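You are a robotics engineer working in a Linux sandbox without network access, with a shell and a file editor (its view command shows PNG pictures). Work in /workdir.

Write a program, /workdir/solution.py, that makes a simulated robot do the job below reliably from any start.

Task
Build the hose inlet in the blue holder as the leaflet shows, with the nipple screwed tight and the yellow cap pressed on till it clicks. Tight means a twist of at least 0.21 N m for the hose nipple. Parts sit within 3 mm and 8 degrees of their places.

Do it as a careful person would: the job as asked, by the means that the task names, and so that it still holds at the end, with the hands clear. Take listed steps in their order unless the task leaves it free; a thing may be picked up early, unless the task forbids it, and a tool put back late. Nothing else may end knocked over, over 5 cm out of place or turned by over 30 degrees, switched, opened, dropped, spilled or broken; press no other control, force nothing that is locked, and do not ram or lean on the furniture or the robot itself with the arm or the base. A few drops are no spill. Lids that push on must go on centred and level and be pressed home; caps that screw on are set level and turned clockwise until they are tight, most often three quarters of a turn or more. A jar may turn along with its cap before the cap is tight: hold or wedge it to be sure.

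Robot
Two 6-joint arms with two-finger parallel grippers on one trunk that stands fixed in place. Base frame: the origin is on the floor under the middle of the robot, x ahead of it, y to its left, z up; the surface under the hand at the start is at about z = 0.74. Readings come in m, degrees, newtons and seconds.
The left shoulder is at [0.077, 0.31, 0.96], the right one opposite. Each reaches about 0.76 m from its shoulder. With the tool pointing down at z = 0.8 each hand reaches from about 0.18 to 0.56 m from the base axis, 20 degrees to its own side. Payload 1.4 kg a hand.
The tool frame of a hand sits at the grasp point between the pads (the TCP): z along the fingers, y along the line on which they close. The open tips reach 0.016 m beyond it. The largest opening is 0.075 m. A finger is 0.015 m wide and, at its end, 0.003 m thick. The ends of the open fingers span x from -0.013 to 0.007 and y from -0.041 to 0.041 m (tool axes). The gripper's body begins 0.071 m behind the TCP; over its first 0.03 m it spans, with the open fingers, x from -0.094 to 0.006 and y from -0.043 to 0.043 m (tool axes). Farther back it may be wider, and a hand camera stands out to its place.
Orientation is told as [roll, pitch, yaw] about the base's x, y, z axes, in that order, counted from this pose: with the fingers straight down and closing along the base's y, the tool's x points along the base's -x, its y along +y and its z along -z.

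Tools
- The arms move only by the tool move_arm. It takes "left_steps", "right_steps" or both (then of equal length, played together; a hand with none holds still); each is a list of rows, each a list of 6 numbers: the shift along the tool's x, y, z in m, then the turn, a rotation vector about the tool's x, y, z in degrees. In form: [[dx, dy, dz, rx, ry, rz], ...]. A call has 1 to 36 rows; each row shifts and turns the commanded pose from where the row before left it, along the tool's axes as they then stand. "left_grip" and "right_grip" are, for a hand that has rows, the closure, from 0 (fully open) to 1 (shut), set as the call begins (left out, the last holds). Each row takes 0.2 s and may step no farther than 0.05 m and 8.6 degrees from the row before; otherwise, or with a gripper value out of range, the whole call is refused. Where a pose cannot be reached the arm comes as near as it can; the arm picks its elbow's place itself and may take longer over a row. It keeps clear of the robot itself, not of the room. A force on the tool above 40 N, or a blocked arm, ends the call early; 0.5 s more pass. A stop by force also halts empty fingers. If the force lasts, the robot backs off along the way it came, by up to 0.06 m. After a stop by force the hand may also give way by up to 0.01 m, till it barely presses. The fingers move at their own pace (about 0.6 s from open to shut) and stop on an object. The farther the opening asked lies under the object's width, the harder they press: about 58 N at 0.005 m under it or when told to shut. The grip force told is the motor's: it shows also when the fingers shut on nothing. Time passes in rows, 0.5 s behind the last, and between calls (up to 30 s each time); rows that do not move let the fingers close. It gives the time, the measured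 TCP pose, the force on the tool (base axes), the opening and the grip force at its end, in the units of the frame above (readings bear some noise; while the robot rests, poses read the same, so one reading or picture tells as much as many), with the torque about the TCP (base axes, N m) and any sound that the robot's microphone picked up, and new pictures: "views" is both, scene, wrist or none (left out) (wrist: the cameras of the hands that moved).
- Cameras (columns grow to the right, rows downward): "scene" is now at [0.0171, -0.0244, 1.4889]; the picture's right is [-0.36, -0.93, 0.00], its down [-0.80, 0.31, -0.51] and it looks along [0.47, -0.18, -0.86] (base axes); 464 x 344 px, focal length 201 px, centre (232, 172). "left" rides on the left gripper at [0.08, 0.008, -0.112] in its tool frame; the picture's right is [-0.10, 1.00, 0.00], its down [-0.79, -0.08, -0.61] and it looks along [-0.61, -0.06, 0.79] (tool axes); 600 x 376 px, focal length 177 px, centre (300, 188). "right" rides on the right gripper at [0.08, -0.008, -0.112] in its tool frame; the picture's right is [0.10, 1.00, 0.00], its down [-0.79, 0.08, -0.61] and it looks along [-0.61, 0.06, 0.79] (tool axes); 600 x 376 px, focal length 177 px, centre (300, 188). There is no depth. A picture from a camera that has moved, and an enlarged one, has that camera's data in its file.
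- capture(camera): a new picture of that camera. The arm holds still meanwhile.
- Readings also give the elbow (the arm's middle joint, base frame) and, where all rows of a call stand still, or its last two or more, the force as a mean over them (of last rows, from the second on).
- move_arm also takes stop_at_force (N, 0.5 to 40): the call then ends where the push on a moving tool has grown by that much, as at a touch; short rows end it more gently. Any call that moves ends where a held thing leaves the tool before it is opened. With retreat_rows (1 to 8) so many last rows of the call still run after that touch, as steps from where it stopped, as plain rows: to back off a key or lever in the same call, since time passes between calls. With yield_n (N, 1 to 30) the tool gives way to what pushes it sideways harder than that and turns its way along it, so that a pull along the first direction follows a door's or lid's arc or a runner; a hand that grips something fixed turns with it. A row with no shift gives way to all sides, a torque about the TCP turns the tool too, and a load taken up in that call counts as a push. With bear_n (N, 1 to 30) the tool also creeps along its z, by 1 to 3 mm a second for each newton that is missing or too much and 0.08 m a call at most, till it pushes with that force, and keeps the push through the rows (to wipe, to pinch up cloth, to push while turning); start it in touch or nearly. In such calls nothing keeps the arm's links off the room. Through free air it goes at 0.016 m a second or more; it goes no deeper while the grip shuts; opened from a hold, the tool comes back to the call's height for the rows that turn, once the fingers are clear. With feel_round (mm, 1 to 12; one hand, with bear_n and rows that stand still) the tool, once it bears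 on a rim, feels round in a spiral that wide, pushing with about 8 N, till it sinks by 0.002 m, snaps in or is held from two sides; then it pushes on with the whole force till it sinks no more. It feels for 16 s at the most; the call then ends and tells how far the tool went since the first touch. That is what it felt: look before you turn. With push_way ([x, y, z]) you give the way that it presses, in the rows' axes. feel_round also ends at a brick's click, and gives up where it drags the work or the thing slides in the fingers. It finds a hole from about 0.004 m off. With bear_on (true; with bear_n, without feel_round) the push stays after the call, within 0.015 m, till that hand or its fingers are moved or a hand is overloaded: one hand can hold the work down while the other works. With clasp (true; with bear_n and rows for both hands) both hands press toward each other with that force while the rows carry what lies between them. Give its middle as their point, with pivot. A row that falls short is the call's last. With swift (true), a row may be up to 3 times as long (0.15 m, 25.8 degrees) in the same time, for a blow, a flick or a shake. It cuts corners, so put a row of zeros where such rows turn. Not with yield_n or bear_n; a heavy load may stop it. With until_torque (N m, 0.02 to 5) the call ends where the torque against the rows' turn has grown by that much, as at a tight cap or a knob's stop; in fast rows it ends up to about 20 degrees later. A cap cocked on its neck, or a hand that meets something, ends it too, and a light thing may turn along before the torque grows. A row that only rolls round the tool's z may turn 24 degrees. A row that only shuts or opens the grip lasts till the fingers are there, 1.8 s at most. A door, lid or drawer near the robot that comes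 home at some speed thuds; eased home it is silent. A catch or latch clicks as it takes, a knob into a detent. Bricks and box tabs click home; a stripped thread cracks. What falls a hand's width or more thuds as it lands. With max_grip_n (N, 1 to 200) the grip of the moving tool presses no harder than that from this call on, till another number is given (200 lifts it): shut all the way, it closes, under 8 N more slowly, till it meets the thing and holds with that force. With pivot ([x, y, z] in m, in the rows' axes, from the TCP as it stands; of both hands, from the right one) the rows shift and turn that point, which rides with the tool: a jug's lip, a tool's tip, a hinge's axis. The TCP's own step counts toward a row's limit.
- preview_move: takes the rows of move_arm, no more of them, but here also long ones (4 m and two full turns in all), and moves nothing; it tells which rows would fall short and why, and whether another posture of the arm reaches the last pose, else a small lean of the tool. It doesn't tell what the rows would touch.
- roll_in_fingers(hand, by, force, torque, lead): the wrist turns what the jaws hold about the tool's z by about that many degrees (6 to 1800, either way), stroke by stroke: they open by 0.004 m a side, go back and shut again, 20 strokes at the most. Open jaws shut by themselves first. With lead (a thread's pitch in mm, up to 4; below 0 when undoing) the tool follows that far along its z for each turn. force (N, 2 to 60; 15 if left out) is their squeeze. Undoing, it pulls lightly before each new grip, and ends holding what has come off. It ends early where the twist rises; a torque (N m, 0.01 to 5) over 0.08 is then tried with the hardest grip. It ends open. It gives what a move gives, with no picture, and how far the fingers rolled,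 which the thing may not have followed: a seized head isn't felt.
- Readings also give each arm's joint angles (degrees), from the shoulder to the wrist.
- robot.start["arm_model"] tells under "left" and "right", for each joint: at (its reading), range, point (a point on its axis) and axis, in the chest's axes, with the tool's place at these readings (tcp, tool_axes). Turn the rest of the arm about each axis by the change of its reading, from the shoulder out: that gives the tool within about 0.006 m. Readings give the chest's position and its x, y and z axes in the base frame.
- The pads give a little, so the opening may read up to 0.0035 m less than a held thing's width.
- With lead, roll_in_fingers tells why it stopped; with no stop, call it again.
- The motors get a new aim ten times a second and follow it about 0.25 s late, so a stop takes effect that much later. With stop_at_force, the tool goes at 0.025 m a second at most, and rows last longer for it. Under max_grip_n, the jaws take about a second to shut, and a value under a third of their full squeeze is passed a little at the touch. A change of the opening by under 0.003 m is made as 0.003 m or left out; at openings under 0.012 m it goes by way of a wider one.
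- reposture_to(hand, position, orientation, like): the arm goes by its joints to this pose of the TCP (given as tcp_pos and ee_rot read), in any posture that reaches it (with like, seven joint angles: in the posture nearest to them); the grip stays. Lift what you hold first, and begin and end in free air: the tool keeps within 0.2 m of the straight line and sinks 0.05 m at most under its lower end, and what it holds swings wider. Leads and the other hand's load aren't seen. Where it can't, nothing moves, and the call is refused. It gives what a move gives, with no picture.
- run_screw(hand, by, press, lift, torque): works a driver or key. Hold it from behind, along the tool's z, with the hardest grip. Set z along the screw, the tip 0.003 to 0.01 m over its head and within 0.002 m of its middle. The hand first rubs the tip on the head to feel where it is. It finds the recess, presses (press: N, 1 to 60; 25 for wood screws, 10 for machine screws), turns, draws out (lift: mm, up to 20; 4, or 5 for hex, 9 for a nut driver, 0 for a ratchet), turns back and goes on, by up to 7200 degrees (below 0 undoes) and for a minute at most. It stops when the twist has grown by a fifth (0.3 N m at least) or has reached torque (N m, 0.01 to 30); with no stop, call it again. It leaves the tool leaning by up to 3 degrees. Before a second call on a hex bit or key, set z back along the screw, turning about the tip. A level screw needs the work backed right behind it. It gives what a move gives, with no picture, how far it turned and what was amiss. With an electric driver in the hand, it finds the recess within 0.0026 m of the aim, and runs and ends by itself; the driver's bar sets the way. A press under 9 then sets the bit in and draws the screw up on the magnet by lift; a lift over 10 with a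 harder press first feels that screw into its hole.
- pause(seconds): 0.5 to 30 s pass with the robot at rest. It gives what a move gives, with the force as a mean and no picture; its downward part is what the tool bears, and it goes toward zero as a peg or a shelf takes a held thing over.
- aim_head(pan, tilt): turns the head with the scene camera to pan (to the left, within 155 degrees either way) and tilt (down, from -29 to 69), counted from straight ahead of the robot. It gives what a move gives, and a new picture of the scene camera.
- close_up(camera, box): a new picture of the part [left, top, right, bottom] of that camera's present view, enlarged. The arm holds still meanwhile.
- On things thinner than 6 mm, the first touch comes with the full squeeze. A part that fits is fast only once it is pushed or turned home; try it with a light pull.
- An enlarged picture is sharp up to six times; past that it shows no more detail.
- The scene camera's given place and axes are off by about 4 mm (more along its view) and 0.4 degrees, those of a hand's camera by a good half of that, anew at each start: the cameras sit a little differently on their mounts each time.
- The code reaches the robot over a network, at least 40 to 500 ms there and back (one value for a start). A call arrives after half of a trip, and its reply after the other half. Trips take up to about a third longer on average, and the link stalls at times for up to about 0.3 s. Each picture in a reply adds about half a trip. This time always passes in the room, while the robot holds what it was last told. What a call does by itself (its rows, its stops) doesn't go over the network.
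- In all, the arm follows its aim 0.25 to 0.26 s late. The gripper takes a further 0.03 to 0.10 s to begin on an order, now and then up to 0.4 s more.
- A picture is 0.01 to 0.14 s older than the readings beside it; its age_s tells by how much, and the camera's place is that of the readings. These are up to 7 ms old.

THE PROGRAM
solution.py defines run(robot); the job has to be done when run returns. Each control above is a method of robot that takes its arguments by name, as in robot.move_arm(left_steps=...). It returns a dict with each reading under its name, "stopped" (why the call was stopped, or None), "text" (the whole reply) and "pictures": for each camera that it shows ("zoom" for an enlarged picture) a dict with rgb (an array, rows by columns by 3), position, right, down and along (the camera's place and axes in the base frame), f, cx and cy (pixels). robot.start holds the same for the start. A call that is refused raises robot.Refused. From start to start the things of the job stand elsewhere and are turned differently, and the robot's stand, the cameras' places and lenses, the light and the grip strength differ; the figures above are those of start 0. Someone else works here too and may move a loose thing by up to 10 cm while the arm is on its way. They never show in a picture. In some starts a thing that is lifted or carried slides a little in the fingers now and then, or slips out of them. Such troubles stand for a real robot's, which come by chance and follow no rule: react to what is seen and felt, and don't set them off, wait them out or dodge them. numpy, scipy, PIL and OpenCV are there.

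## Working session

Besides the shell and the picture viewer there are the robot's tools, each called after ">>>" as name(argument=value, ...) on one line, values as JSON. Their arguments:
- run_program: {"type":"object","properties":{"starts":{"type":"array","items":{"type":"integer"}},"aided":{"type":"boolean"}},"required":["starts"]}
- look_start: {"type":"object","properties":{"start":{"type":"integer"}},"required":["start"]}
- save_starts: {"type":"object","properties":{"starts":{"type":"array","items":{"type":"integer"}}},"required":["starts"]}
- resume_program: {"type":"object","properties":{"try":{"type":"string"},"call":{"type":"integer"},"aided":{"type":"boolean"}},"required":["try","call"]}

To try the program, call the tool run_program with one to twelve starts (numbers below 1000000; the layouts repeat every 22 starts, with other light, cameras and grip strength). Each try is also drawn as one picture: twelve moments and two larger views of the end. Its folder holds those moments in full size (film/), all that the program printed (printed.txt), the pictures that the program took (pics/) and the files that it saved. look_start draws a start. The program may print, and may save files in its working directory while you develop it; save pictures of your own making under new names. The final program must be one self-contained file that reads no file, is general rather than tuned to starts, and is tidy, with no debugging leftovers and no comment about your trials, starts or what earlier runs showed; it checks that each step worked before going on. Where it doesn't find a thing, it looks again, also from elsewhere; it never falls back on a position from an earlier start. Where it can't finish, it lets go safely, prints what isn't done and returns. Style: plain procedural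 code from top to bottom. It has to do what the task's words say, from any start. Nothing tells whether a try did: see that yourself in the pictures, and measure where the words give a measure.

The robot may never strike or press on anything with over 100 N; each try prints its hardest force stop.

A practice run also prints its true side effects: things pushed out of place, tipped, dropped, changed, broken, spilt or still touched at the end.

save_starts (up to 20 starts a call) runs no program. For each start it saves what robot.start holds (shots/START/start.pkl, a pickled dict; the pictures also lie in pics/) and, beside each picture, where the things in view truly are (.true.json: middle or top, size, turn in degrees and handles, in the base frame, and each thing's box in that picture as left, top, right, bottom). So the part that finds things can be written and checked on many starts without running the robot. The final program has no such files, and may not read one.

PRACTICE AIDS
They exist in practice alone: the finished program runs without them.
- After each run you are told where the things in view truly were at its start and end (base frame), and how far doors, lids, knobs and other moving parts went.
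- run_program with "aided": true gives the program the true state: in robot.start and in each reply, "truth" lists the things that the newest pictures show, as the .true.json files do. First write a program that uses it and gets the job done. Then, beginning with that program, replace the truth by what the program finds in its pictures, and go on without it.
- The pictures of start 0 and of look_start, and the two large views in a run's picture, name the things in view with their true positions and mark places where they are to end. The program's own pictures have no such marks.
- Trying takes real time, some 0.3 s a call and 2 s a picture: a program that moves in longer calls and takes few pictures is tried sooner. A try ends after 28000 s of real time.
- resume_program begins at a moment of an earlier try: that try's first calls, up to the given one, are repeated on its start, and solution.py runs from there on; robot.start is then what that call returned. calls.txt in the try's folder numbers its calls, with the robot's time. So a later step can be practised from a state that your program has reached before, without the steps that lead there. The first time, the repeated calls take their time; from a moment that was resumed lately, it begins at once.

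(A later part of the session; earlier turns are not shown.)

```bash
cd /workdir && ls -la . src dev && cat src/10_geometry.py src/20_kinematics.py src/30_shapes.py
```

```text
.:
total 64
drwxr-xr-x  8 agent agent  4096 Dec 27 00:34 .
drwxr-xr-x 22 root  root   4096 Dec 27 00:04 ..
drwxr-xr-x  3 agent agent  4096 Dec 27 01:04 dev
-rw-r--r--  1 agent agent   525 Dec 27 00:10 mont.py
drwxr-xr-x  2 agent agent  4096 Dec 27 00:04 pics
drwxr-xr-x 47 agent agent  4096 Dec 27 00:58 runs
drwxr-xr-x 22 agent agent  4096 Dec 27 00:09 shots
-rw-r--r--  1 agent agent 27883 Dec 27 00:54 solution.py
drwxr-xr-x  2 agent agent  4096 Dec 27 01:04 src
drwxr-xr-x  3 agent agent  4096 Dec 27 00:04 start0

dev:
total 2196
drwxr-xr-x 3 agent agent    4096 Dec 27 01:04 .
drwxr-xr-x 8 agent agent    4096 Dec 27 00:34 ..
-rw-r--r-- 1 agent agent    2154 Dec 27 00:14 base.py
-rw-r--r-- 1 agent agent    2791 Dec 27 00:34 exp1.py
-rw-r--r-- 1 agent agent     635 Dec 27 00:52 exp2.py
-rw-r--r-- 1 agent agent     668 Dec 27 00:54 exp3.py
-rw-r--r-- 1 agent agent    2067 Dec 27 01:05 fake.py
-rw-r--r-- 1 agent agent     623 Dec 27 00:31 finger.pkl
-rw-r--r-- 1 agent agent    2145 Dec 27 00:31 fit_finger.py
-rw-r--r-- 1 agent agent    2711 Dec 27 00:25 fit_holder.py
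-rw-r--r-- 1 agent agent    2336 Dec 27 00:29 fit_holder2.py
-rw-r--r-- 1 agent agent    3840 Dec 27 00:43 fit_parts.py
-rw-r--r-- 1 agent agent 2068328 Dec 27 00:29 holder_obs.pkl
-rw-r--r-- 1 agent agent    3048 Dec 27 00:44 ident.py
-rw-r--r-- 1 agent agent    1932 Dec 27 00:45 ident2.py
-rw-r--r-- 1 agent agent   15347 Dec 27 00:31 k.py
-rw-r--r-- 1 agent agent    3747 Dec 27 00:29 kin.py
-rw-r--r-- 1 agent agent   31962 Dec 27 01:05 layouts.pkl
-rw-r--r-- 1 agent agent      52 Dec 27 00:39 mk.sh
-rw-r--r-- 1 agent agent    1105 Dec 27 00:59 mkmosaic.py
drwxr-xr-x 2 agent agent    4096 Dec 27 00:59 mosaic
-rw-r--r-- 1 agent agent   37766 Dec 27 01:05 sol.py
-rw-r--r-- 1 agent agent    1951 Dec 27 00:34 tools.py
-rw-r--r-- 1 agent agent    9446 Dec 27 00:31 vis.py

src:
total 56
drwxr-xr-x 2 agent agent 4096 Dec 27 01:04 .
drwxr-xr-x 8 agent agent 4096 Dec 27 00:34 ..
-rw-r--r-- 1 agent agent 2412 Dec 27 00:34 10_geometry.py
-rw-r--r-- 1 agent agent 2098 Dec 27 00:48 20_kinematics.py
-rw-r--r-- 1 agent agent 5036 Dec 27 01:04 30_shapes.py
-rw-r--r-- 1 agent agent 9202 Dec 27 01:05 40_vision.py
-rw-r--r-- 1 agent agent 8086 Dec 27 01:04 50_calibration.py
-rw-r--r-- 1 agent agent 6017 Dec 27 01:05 55_finding.py
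-rw-r--r-- 1 agent agent 2964 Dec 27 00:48 60_motion.py
"""Builds the hose inlet: elbow, strainer, gasket, nipple and cap, in the leaflet's order.

The bolted-down holder serves as a calibration target for both arms and all cameras. Parts are
located by fitting their outlines to enlarged pictures. Poses are 4 x 4 matrices in metres;
angles are in degrees, and the dimensions of the parts in millimetres.
"""
import cv2
import numpy as np
from numpy.linalg import inv, norm
from scipy.spatial.transform import Rotation

TABLE = 0.74
X, Y, Z = np.eye(3)
S = {}


class Trouble(Exception):
    """A step that cannot be carried out."""


# ---------------------------------------------------------------- poses

def shift(x=0.0, y=0.0, z=0.0):
    pose = np.eye(4)
    pose[:3, 3] = x, y, z
    return pose


def turn(axis, degrees):
    """Rotation about a unit axis; an array of angles gives an array of poses."""
    angle = np.radians(degrees)[..., None, None]
    cross = np.cross(np.eye(3), axis)
    pose = np.zeros(angle.shape[:-2] + (4, 4))
    pose[..., :3, :3] = np.eye(3) + np.sin(angle) * cross + (1 - np.cos(angle)) * cross @ cross
    pose[..., 3, 3] = 1
    return pose


def carry(pose, points):
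    return np.asarray(points, float) @ np.swapaxes(pose[..., :3, :3], -1, -2) + (
        pose[:3, 3] if pose.ndim == 2 else pose[..., None, :3, 3])


def nudged(pose, change):
    """The pose shifted by change[:3] and turned about its own origin by change[3:] (radians)."""
    moved = shift(*(pose[:3, 3] + change[:3]))
    moved[:3, :3] = cv2.Rodrigues(np.asarray(change[3:], float))[0] @ pose[:3, :3]
    return moved


def offset(pose, origin):
    """The change that nudges origin to pose."""
    rotation = Rotation.from_matrix(pose[:3, :3] @ origin[:3, :3].T)
    return np.r_[pose[:3, 3] - origin[:3, 3], rotation.as_rotvec()]


def spread(millimetres, degrees):
    return np.r_[np.ones(3) * millimetres / 1000, np.radians(np.ones(3) * degrees)]


def heading(vector):
    return np.degrees(np.arctan2(vector[..., 1], vector[..., 0]))


def angle_between(a, b):
    return np.degrees(np.arccos(np.clip(a @ b / norm(a) / norm(b), -1, 1)))


def wrapped(degrees, period=360):
    return (degrees + period / 2) % period - period / 2


DOWN = turn(Y, 180)


def hand_pose(position, yaw, tilt=0.0):
    """Fingers down, then tilted so that they point away from the hand's camera."""
    return shift(*position) @ turn(Z, yaw) @ turn(Y, -tilt) @ DOWN


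# ---------------------------------------------------------------- arm geometry

SIDE = {'left': 1.0, 'right': -1.0}
LOWEST = np.array([-110.0, -25.0, 24.0, -80.0, 8.0, -118.0])
HIGHEST = np.array([110.0, 105.0, 160.0, 88.0, 172.0, 118.0])
UPPER_ARM, FOREARM, FOREARM_BEND, WRIST = 0.264, 0.2523, 13.75, 0.0738
WRIST_TO_TCP = np.array([0.044, 0.0, 0.1664])


def shoulder(hand):
    return np.array([0.06, 0.3 * SIDE[hand], 0.96])


def tool_pose(hand, q):
    s = SIDE[hand]
    q = np.moveaxis(q, -1, 0)
    return (shift(*shoulder(hand)) @ turn(Z, -s * q[0]) @ shift(0.02) @ turn(Y, q[1])
            @ shift(z=UPPER_ARM) @ turn(Y, q[2] - FOREARM_BEND) @ shift(z=FOREARM)
            @ turn(Y, q[3] + FOREARM_BEND) @ shift(z=WRIST) @ turn(X, s * (90 - q[4]))
            @ turn(Z, -s * q[5]) @ shift(*WRIST_TO_TCP))


def joints_for(hand, pose):
    """Joint angles for one pose or many; a pose out of reach gives the stretched arm."""
    s = SIDE[hand]
    wrist = pose[..., :3, 3] - pose[..., :3, :3] @ WRIST_TO_TCP - shoulder(hand)
    azimuth = heading(wrist)
    local = turn(Z, -azimuth) @ pose
    pitch = np.arctan2(local[..., 0, 2], local[..., 2, 2]) % (2 * np.pi)
    lean = -np.degrees(np.arcsin(np.clip(local[..., 1, 2], -1, 1)))
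    roll = heading((turn(X, -lean) @ turn(Y, -np.degrees(pitch)) @ local)[..., :3, 0])
    out = np.hypot(wrist[..., 0], wrist[..., 1]) - 0.02 - WRIST * np.sin(pitch)
    up = wrist[..., 2] - WRIST * np.cos(pitch)
    cosine = (out ** 2 + up ** 2 - UPPER_ARM ** 2 - FOREARM ** 2) / (2 * UPPER_ARM * FOREARM)
    bend = np.arccos(np.clip(cosine, -1, 1))
    lift = np.arctan2(out, up) - np.arctan2(FOREARM * np.sin(bend), UPPER_ARM + FOREARM * np.cos(bend))
    lift, bend, pitch = np.degrees(lift), np.degrees(bend) + FOREARM_BEND, np.degrees(pitch)
    return np.stack([-s * azimuth, lift, bend, pitch - lift - bend, 90 - s * lean, -s * roll], -1)


def leeway(hand, pose):
    """Degrees left to the nearest joint limit; below zero the pose is out of reach."""
    q = read_joints(hand, pose)
    return np.minimum(q - LOWEST, HIGHEST - q).min(-1)


# ---------------------------------------------------------------- shapes
# A solid is convex and given by its corners. A shape is a list of patches:
# (colour, solids whose common outline shows that colour, solids that may hide it).
# A part's frame lies in the middle of its foot, with z up as the part sits in the inlet.

def turned(*profile, sides=36):
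    angles = np.radians(np.arange(sides) * 360 / sides + 30)
    return np.vstack([np.c_[r * np.cos(angles), r * np.sin(angles), np.full(sides, z)]
                      for r, z in profile]) / 1000


def block(x, y, z, bevel=0.0):
    low, high = np.array([x, y, z], float).T
    signs = np.array([[i, j, k] for i in (-1, 1) for j in (-1, 1) for k in (-1, 1)])
    halves = [(high - low) / 2 - bevel * (1 - axis) for axis in np.eye(3)[:3 if bevel else 1]]
    return np.vstack([(low + high) / 2 + signs * half for half in halves]) / 1000


def finger_solids(gap):
    """Both fingers in the tool's frame."""
    solids = []
    for side in (-1, 1):
        rings = [np.array([[x, side * (y + 500 * gap), z] for x, y in (
            (front, inner), (front, outer), (back, inner), (back, inner + 1.5))]) / 1000
            for z, back, front, inner, outer in FINGER]
        solids += [np.vstack(pair) for pair in zip(rings, rings[1:])]
    return solids


# Sections of a finger: z, x of its back and its front, y of its inner and its outer face.
FINGER = np.array([(14.7, -4.1, 5.9, 0.0, 2.78), (10.7, -10.0, 5.9, 0.05, 3.57),
                   (-11.55, -28.6, 5.75, 0.66, 7.61), (-26.3, -42.0, 6.1, 1.76, 13.32),
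                   (-51.3, -61.2, 6.0, 2.06, 23.95), (-71.0, -90.0, 6.0, 2.5, 27.0)])
GRIPPER_BODY = block((-94, 8), (-55, 55), (-110, -64))

NEST = block((-20.63, 20.63), (-20.63, 20.63), (8, 32.08))
BOLT_PLACES = [np.array([x, y, 0]) / 1000 for x in (-46, 46) for y in (-29, 29)]
BOLTS = [turned((4.6, 8.9), (4.6, 12.3), sides=6) + place for place in BOLT_PLACES]
ALONG_OUTLET = shift(z=0.013) @ turn(Y, 90)

SOLIDS = {
    'holder': [block((-54.91, 54.91), (-37.84, 37.84), (0, 8)), NEST] + BOLTS,
    'leaflet': [np.array([[x, y, z] for x in (-210, 210) for y, z in ((0, 0), (150, 265), (193, 0))]) / 1000],
    'board': [block((-82.5, 82.5), (-28, 28), (0, 10), 1), turned((6.5, 10), (6.5, 20))]
    + [turned((13.5, 10), (13.5, 14.5)) + [x, 0, 0] for x in (-0.055, 0.055)],
    'elbow': [block((-13, 13), (-13, 13), (0, 24), 1.5), turned((12.48, 23), (12.48, 41.05), (11.53, 42)),
              carry(ALONG_OUTLET, turned((9.17, 12), (9.17, 22))),
              carry(ALONG_OUTLET, turned((9.1, 21.6), (10.07, 22.6), (10.07, 37.4)))],
    'strainer': [turned((5.6, 0), (6.2, 1.2), (6.2, 12.7)), turned((9, 12.7), (9, 13.7))],
    'gasket': [turned((9, 0), (9, 2.4))],
    'nipple': [turned((7.65, 0), (9.57, 1.9), (9.57, 11)),
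               np.vstack([turned((15, 11.7), (15, 20.8), sides=6), turned((12.95, 10.5), (12.95, 22), sides=24)]),
               turned((6.33, 21), (6.33, 46.5), (5.2, 52))],
    'cap': [turned((10.9, 0), (10.9, 2.1)), turned((9.58, 2.1), (9.36, 20), (8.35, 21))]}

SHAPES = {
    'holder': [('grey', [block((-54.91, 54.91), (-37.84, 37.84), (4.76, 8), 1.53)], [NEST] + BOLTS),
               ('blue', [NEST], []),
               ('light', [block((-22.15, 22.15), (-34.63, -23.37), (8.35, 8.36))], [NEST])]
    + [('light', [turned((6.02, 8.89), sides=24) + place], [NEST, bolt]) for place, bolt in zip(BOLT_PLACES, BOLTS)],
    'leaflet': [('white', [SOLIDS['leaflet'][0][[0, 1, 3, 4]]], [])],
    'board': [('white', SOLIDS['board'][:1], [])],
    'elbow': [('yellow', SOLIDS['elbow'], [])],
    'strainer': [('grey', SOLIDS['strainer'], []), ('dark', [turned((5.27, 13.7))], []),
                 ('any', [turned((9, 13.7))], [])],
    'gasket': [('red', SOLIDS['gasket'], [])],
    'nipple': [('yellow', SOLIDS['nipple'], [])],
    'cap': [('yellow', SOLIDS['cap'], [])]}

# The ways in which a thing can rest on a level surface; the first is upright.
LEANS = {'board': [np.eye(4)],
         'elbow': [np.eye(4), turn(X, 90), turn(X, -90), turn(Y, -90)],
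         'strainer': [np.eye(4), turn(Y, 180), turn(Y, 76.5)],
         'gasket': [np.eye(4)],
         'nipple': [np.eye(4), turn(Y, 90), turn(Y, 104)],
         'cap': [np.eye(4), turn(Y, 180), turn(Y, 94.5)]}


def middle(name):
    corners = np.vstack(SOLIDS[name])
    return (corners.min(0) + corners.max(0)) / 2


def solids_at(name, pose):
    return [carry(pose, solid) for solid in SOLIDS[name]]


def resting(name, lean, place, yaws):
    """Poses of a thing that rests in that way with its middle above the place."""
    x, y, _ = carry(lean, middle(name))
    return shift(*place) @ turn(Z, yaws) @ shift(-x, -y, -np.vstack(solids_at(name, lean))[:, 2].min()) @ lean


def yaws_of(name, lean, step=15):
    """The turns about the vertical that can be told apart."""
    if name in ('elbow', 'board') or abs(lean[2, 2]) < 0.9:
        return np.arange(0, 180 if name == 'board' else 360, step)
    return np.arange(0, 60 if name == 'nipple' else 1, step)
```

```bash
cd /workdir && cat src/40_vision.py src/50_calibration.py
```

```text
# ---------------------------------------------------------------- fitting outlines to pictures

def pixels(view, points):
    """Pixel places of points given in the camera's frame."""
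    return np.array([view['cx'], view['cy']]) + view['f'] * points[..., :2] / np.maximum(points[..., 2:], 1e-3)


def project(view, points):
    return pixels(view, carry(inv(view['eye']), points))


def on_plane(view, uv, height):
    flat = (np.asarray(uv, float) - [view['cx'], view['cy']]) / view['f']
    rays = np.concatenate([flat, np.ones_like(flat[..., :1])], -1) @ view['eye'][:3, :3].T
    origin = view['eye'][:3, 3]
    return origin + rays * (height - origin[2]) / np.minimum(rays[..., 2:], -1e-3)


def tone(colour, rgb):
    """How much the pixels look like that colour rather than like its surroundings."""
    r, g, b = np.moveaxis(np.log(rgb + np.float32(10)), -1, 0)
    if colour == 'yellow':
        return np.clip(r - b, -0.3, 0.7)
    if colour == 'blue':
        return 1.5 * np.clip(b - (r + g) / 2, 0.15, 0.8)
    if colour == 'red':
        return np.clip(r - g, 0.0, 0.8)
    if colour == 'grey':
        return -1.5 * np.clip(g - r, 0.0, 0.5)
    if colour == 'white':
        return np.minimum(r, b)
    if colour == 'black':
        return -np.clip(g - r, 0.1, 0.5) - 0.5 * g
    if colour == 'dark':
        return -0.7 * np.maximum(r, np.maximum(g, b))
    return 0.23 * (r + g + b)


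def hull(uv):
    corners = cv2.convexHull(uv.astype(np.float32), returnPoints=False).ravel()
    sides = np.roll(uv[corners], -1, 0) - uv[corners]
    lengths = np.maximum(norm(sides, axis=1), 1e-9)
    return corners, lengths, np.c_[sides[:, 1], -sides[:, 0]] / lengths[:, None]


def bounds(uv):
    """The half planes that enclose the points, as rows (normal, distance)."""
    corners, lengths, normals = hull(uv)
    return np.c_[normals, -(uv[corners] * normals).sum(1)][lengths > 0.05]


def beyond(planes, uv):
    return (uv @ planes[:, :2].T + planes[:, 2]).max(1) if len(planes) else np.full(len(uv), np.inf)


def faces_away(view, solids, pose):
    """A flat patch shows only from above."""
    heights = solids[0][:, 2]
    return np.ptp(heights) < 1e-4 and carry(inv(pose), view['eye'][:3, 3])[2] < heights[0] + 0.015


def outline(view, shape, pose, covers):
    """For each patch, points along its visible outline: (colour, points, pixels, normals)."""
    size = np.array(view['rgb'].shape[1::-1])
    to_eye = inv(view['eye']) @ pose
    covers = [bounds(project(view, solid)) for solid in covers]
    for colour, solids, fronts in shape:
        if faces_away(view, solids, pose):
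            continue
        flats = [pixels(view, carry(to_eye, solid)) for solid in solids]
        own = [bounds(uv) for uv in flats]
        hiding = covers + [bounds(pixels(view, carry(to_eye, solid))) for solid in fronts]
        for solid, uv, planes in zip(solids, flats, own):
            corners, lengths, normals = hull(uv)
            ends = np.cumsum(lengths)
            along = np.arange(1.0, min(ends[-1], 4000), np.clip(ends[-1] / 80, 2, 4))
            side = np.searchsorted(ends, along)
            back = ((ends[side] - along) / lengths[side])[:, None]
            points = solid[corners[side]] * back + solid[np.roll(corners, -1)[side]] * (1 - back)
            places, normals = pixels(view, carry(to_eye, points)), normals[side]
            keep = ((places > 3) & (places < size - 3)).all(1)
            for other in own:
                if other is not planes:
                    keep &= beyond(other, places + 1.5 * normals) > 1
            for other in hiding:
                keep &= beyond(other, places) > 3
            if keep.any():
                yield colour, points[keep], places[keep], normals[keep]


def find_edges(image, colour, places, normals, reach):
    """Along each normal: where the colour ends, to a fraction of a pixel, and how clearly."""
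    steps = np.arange(-reach - 4, reach + 5, dtype=float)
    profile = 0
    for aside in (-1.3, 0, 1.3):
        line = places + aside * normals[:, ::-1] * [-1, 1] - 0.5
        line = (line[:, None] + steps[:, None] * normals[:, None]).astype(np.float32)
        profile = profile + cv2.remap(image, line, None, cv2.INTER_LINEAR, borderMode=cv2.BORDER_REPLICATE) / 3
    level = np.log(profile + 10) if colour == 'any' else tone(colour, profile)
    drop = (level[:, 2:-6] + level[:, 3:-5] - level[:, 5:-3] - level[:, 6:-2]) / 2
    if colour == 'any':
        drop = np.minimum(abs(drop).max(2), 0.3)
    best = np.argmax(drop * (1 - 0.4 * (steps[4:-4] / reach) ** 2), 1)
    rows = np.arange(len(places))
    window = profile[rows[:, None], best[:, None] + np.arange(1, 8)]
    contrast = window[:, -2:].mean(1) - window[:, :2].mean(1)
    slope = np.maximum(np.einsum('ijk,ik->ij', np.diff(window, axis=1), contrast), 0) ** 2 + 1e-9
    distance = steps[4:-4][best] + slope @ np.arange(-2.5, 3) / slope.sum(1)
    return distance, np.clip((drop[rows, best] - 0.08) / 0.15, 0, 1)


def fit(view, shape, guess, doubt, covers=(), reaches=(12, 8, 5, 3, 3)):
    """Fits the shape's pose to the picture's edges. doubt is the guess's standard deviation.

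    Returns the pose, the share of the outline that lies on edges, and the information matrix.
    """
    image = view['rgb'].astype(np.float32)
    to_eye = inv(view['eye'])
    prior = np.diag(doubt ** -2.0)
    pose = guess
    for reach in reaches:
        found = [(points, places, normals, *find_edges(image, colour, places, normals, reach))
                 for colour, points, places, normals in outline(view, shape, pose, covers)]
        if sum(len(patch[0]) for patch in found) < 12:
            return guess, 0.0, prior
        points, places, normals, distance, clear = map(np.concatenate, zip(*found))
        edge = (places * normals).sum(1) + distance
        for scale in (reach / 2, reach / 3, reach / 5):
            placed = carry(pose, points)
            seen = carry(to_eye, placed)
            miss = edge - (pixels(view, seen) * normals).sum(1)
            slope = np.c_[normals, -(normals * seen[:, :2]).sum(1) / seen[:, 2]]
            slope = slope * view['f'] / seen[:, 2:] @ to_eye[:3, :3]
            slope = np.c_[slope, np.cross(placed - pose[:3, 3], slope)]
            weight = clear / (1 + (miss / scale) ** 2) ** 2 / (2 * scale) ** 2
            information = slope.T @ (slope * weight[:, None])
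            pull = slope.T @ (weight * miss) - prior @ offset(pose, guess)
            pose = nudged(pose, np.linalg.solve(information + prior, pull))
    return pose, float(np.mean(clear * (abs(miss) < 1.5))), information


def paint(size, flats):
    picture = np.zeros(size, np.uint8)
    for uv in flats:
        corners = cv2.convexHull(np.clip(uv - 0.5, -3000, 3000).astype(np.float32))
        cv2.fillConvexPoly(picture, np.round(corners * 8).astype(np.int32), 1, shift=3)
    return picture


def colour_mask(view, colour, covers):
    """1 where the picture has the colour, 0 where it has not, and between them where it is covered."""
    low, high = {'yellow': (0.1, 0.45), 'blue': (0.45, 0.8), 'red': (0.25, 0.5), 'grey': (-0.55, -0.3),
                 'white': (0.6, 0.9), 'dark': (0.5, 0.8)}[colour]
    level = tone(colour, view['rgb'])
    if colour in ('white', 'dark'):
        level -= np.median(level[tone('grey', view['rgb']) <= np.percentile(tone('grey', view['rgb']), 20)])
    mask = np.clip((level - low) / (high - low), 0, 1)
    return np.where(paint(mask.shape, [project(view, solid) for solid in covers]), np.float32(0.4), mask)


def match(view, mask, solids, poses, radius, level=True):
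    """Slides the silhouette of each pose over the mask by up to radius, keeping its height or its distance.

    Returns (score, pose) pairs, best first; 1 means all of that colour inside and none around.
    """
    corners = np.vstack(solids)
    depth = carry(inv(view['eye']) @ poses[0], corners.mean(0))[2]
    scale = min(1.0, 45 * depth / (view['f'] * norm(np.ptp(corners, axis=0))))
    mask = cv2.resize(mask, None, fx=scale, fy=scale, interpolation=cv2.INTER_AREA)
    slide, half = int(min(radius * view['f'] / depth, 600) * scale) + 1, 50
    results = []
    for pose in poses:
        centre = carry(pose, corners.mean(0))
        anchor = project(view, centre) * scale
        inside = paint((2 * half, 2 * half), [project(view, carry(pose, solid)) * scale - anchor + half
                                              for solid in solids])
        around = cv2.dilate(inside, np.ones((7, 7), np.uint8)) - cv2.dilate(inside, np.ones((3, 3), np.uint8))
        kernel = (inside / max(inside.sum(), 1) - around / max(around.sum(), 1)).astype(np.float32)
        window = cv2.warpAffine(mask, np.c_[np.eye(2), half + slide - anchor], (2 * (half + slide),) * 2)
        _, score, _, place = cv2.minMaxLoc(cv2.matchTemplate(window, kernel, cv2.TM_CCORR))
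        uv = (anchor + place - slide) / scale
        if level:
            move = on_plane(view, uv, centre[2]) - centre
        else:
            move = view['eye'][:3, :2] @ (uv - anchor / scale) * depth / view['f']
        results.append((score, shift(*move) @ pose))
    return sorted(results, key=lambda result: -result[0])


# ---------------------------------------------------------------- calibration
# One Kalman filter holds the holder's place, the error of each camera's mount, a shift of each
# arm and, for each joint, a fixed error and a small one (play) that changes when the joint moves.

SLOT = {'holder': slice(0, 3), 'scene': slice(3, 9),
        'left mount': slice(9, 15), 'left shift': slice(15, 18),
        'left fixed': slice(18, 24), 'left play': slice(24, 30),
        'right mount': slice(30, 36), 'right shift': slice(36, 39),
        'right fixed': slice(39, 45), 'right play': slice(45, 51)}
STATES = 51
PLAY = np.array([0.13, 0.1, 0.12, 0.18, 0.18, 0.18])


def start_calibration(start):
    arm = np.r_[spread(2.5, 0.25), 0.003, 0.003, 0.003, 0.6, 0.6, 0.8, 3.0, 2.0, 2.0, PLAY]
    S['state'] = np.zeros(STATES)
    S['covariance'] = np.diag(np.r_[1.0, 1.0, 90.0, spread(5, 0.4), arm, arm] ** 2)
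    S['read'], S['joints'], S['gap'], S['mount'], S['aim'] = {}, {}, {}, {}, {}
    note(start)
    for hand in SIDE:
        S['mount'][hand] = inv(S['read'][hand]) @ told_eye(start['pictures'][hand])
        S['aim'][hand] = S['read'][hand]
        # The joints' errors turn the hand far more than they shift it: the arm's shift makes up for them.
        q = joints_for(hand, hand_pose((0.35, 0.3 * SIDE[hand], 0.9), 0))
        coupling = np.eye(STATES)
        coupling[SLOT[hand + ' shift'], SLOT[hand + ' fixed']] = (
            tool_pose(hand, q) - tool_pose(hand, q + np.eye(6)))[:, :3, 3].T
        S['covariance'] = coupling @ S['covariance'] @ coupling.T


def note(reply):
    """Keeps the readings of a reply."""
    for hand in SIDE:
        q = np.delete(reply[hand + '_joint angles'], 2)
        kept = np.ones(STATES)
        kept[SLOT[hand + ' play']] = np.exp(-np.maximum(abs(q - S['joints'].get(hand, q)) - 0.1, 0) / 8)
        S['state'] *= kept
        S['covariance'] *= np.outer(kept, kept)
        play = SLOT[hand + ' play']
        S['covariance'][play, play] += np.diag(PLAY ** 2 * (1 - kept[play] ** 2))
        roll, pitch, yaw = reply[hand + '_ee_rot']
        S['read'][hand] = shift(*reply[hand + '_tcp_pos']) @ turn(Z, yaw) @ turn(Y, pitch) @ turn(X, roll) @ DOWN
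        S['joints'][hand] = q
        S['gap'][hand] = reply[hand + '_finger_gap']
    return reply


def told_eye(picture):
    eye = shift(*picture['position'])
    eye[:3, :3] = Rotation.from_matrix(np.array([picture[k] for k in ('right', 'down', 'along')]).T).as_matrix()
    return eye


def joint_error(hand, state=None):
    state = S['state'] if state is None else state
    return state[SLOT[hand + ' fixed']] + state[SLOT[hand + ' play']]


def arm_shift(hand, state=None):
    return shift(*(S['state'] if state is None else state)[SLOT[hand + ' shift']])


def true_tool(hand, state=None):
    q = S['joints'][hand]
    moved = arm_shift(hand, state) @ tool_pose(hand, q + joint_error(hand, state))
    return moved @ inv(tool_pose(hand, q)) @ S['read'][hand]


def read_joints(hand, pose):
    """What the motors read when the tool truly has this pose."""
    return joints_for(hand, inv(arm_shift(hand)) @ pose) - joint_error(hand)


def true_mount(hand, state=None):
    return nudged(S['mount'][hand], (S['state'] if state is None else state)[SLOT[hand + ' mount']])


def true_eye(camera, state=None):
    if camera == 'scene':
        return nudged(S['head'], (S['state'] if state is None else state)[SLOT['scene']])
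    return true_tool(camera, state) @ true_mount(camera, state)


def holder_pose(state=None):
    x, y, yaw = (S['state'] if state is None else state)[SLOT['holder']]
    return shift(x, y, TABLE) @ turn(Z, yaw)


def learn(mismatch, information, floor):
    """Updates the filter so that mismatch(state), a measured pose against its model, vanishes."""
    noise = inv(information + 1e-3 * np.eye(6)) + np.diag(floor ** 2)
    before, covariance = S['state'], S['covariance']
    state = before
    for _ in range(2):
        miss = mismatch(state)
        slope = np.array([mismatch(state + 1e-5 * axis) - miss for axis in np.eye(STATES)]).T / 1e-5
        gain = covariance @ slope.T @ inv(slope @ covariance @ slope.T + noise)
        state = before - gain @ (miss + slope @ (before - state))
    keep = np.eye(STATES) - gain @ slope
    S['state'], S['covariance'] = state, keep @ covariance @ keep.T + gain @ noise @ gain.T


# ---------------------------------------------------------------- looking

def look(camera, point, width):
    """An enlarged picture that shows about width metres around the point."""
    lens = dict(S['lens'][camera], eye=true_eye(camera))
    size = np.array(lens['rgb'].shape[1::-1])
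    depth = max(carry(inv(lens['eye']), point)[2], 0.03)
    box = size * np.clip(lens['f'] * width / depth / size[1], 1 / 6, 1)
    corner = np.clip(project(lens, point) - box / 2, 0, size - box)
    reply = S['robot'].close_up(camera=camera, box=[int(round(v)) for v in np.r_[corner, corner + box]])
    view = dict(reply['pictures']['zoom'], camera=camera)
    if camera != 'scene':
        S['read'][camera] = told_eye(view) @ inv(S['mount'][camera])
    view['eye'] = true_eye(camera)
    return view


def hand_solids(hand):
    """What of the hand, and in it, may hide things from a camera."""
    solids = finger_solids(S['gap'][hand]) + [GRIPPER_BODY]
    if S['held'].get(hand):
        name, pose = S['held'][hand]
        solids += solids_at(name, pose)
    return [carry(true_tool(hand), solid) for solid in solids]


def everything():
    """The poses of all things that are known and not in a hand."""
    built = {name: holder_pose() @ pose for name, pose in S['built'].items()}
    return {'holder': holder_pose(), **built, **S['things']}


def covers_for(view, name, point):
    """The solids that may hide a thing at this point from the camera, or blur its outline."""
    covers = [] if view['camera'] == 'scene' else hand_solids(view['camera'])
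    eye = view['eye'][:3, 3]
    sight = np.r_[point[:2] - eye[:2], 0]
    for other, pose in everything().items():
        alike = SHAPES[other][0][0] == SHAPES[name][0][0]
        for solid in solids_at(other, pose) if other != name else []:
            in_front = (solid.mean(0) - point) @ sight < 0 and solid[:, 2].max() > point[2] - 0.003
            if (alike or in_front) and carry(inv(view['eye']), solid)[:, 2].min() > 0.02:
                covers.append(solid)
    return covers


def sight_holder(camera, rough=False):
    """Corrects the calibration by a picture of the holder; tells whether it was seen."""
    guess = holder_pose()
    view = look(camera, carry(guess, [0, 0, 0.015]), 0.17 if rough else 0.125)
    covers = [] if camera == 'scene' else hand_solids(camera)
    covers += [solid for name, pose in S['built'].items() for solid in solids_at(name, guess @ pose)]
    if rough:
        guess = match(view, colour_mask(view, 'blue', covers), [NEST], [guess], 0.05)[0][1]
    reaches = (24, 16, 10, 6, 4, 3) if rough else (12, 8, 5, 3, 3)
    pose, quality, information = fit(view, SHAPES['holder'], guess, spread(10, 5), covers, reaches)
    trace('holder', view, SHAPES['holder'], pose, covers, quality, offset(pose, holder_pose()))
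    if quality < 0.6:
        return False
    seen = inv(view['eye']) @ pose
    learn(lambda state: offset(true_eye(camera, state) @ seen, holder_pose(state)), information, spread(0.1, 0.06))
    return True


def sight_fingers(hand):
    """Finds where the hand's camera sits by the outline of the open fingers."""
    view = look(hand, carry(true_tool(hand), [0, 0, -0.008]), 0.1)
    view['eye'] = true_mount(hand)
    shape = [('black', finger_solids(S['gap'][hand]), [block((-95, 20), (-90, 90), (-120, -50))])]
    pose, quality, information = fit(view, shape, np.eye(4), spread(3, 0.3), (), (24, 16, 10, 6, 4, 3))
    trace('fingers', view, shape, pose, (), quality, offset(pose, np.eye(4)))
    if quality < 0.7:
        return False
    seen = inv(view['eye']) @ pose
    learn(lambda state: offset(true_mount(hand, state) @ seen, np.eye(4)), information, spread(0.15, 0.15))
    return True
```

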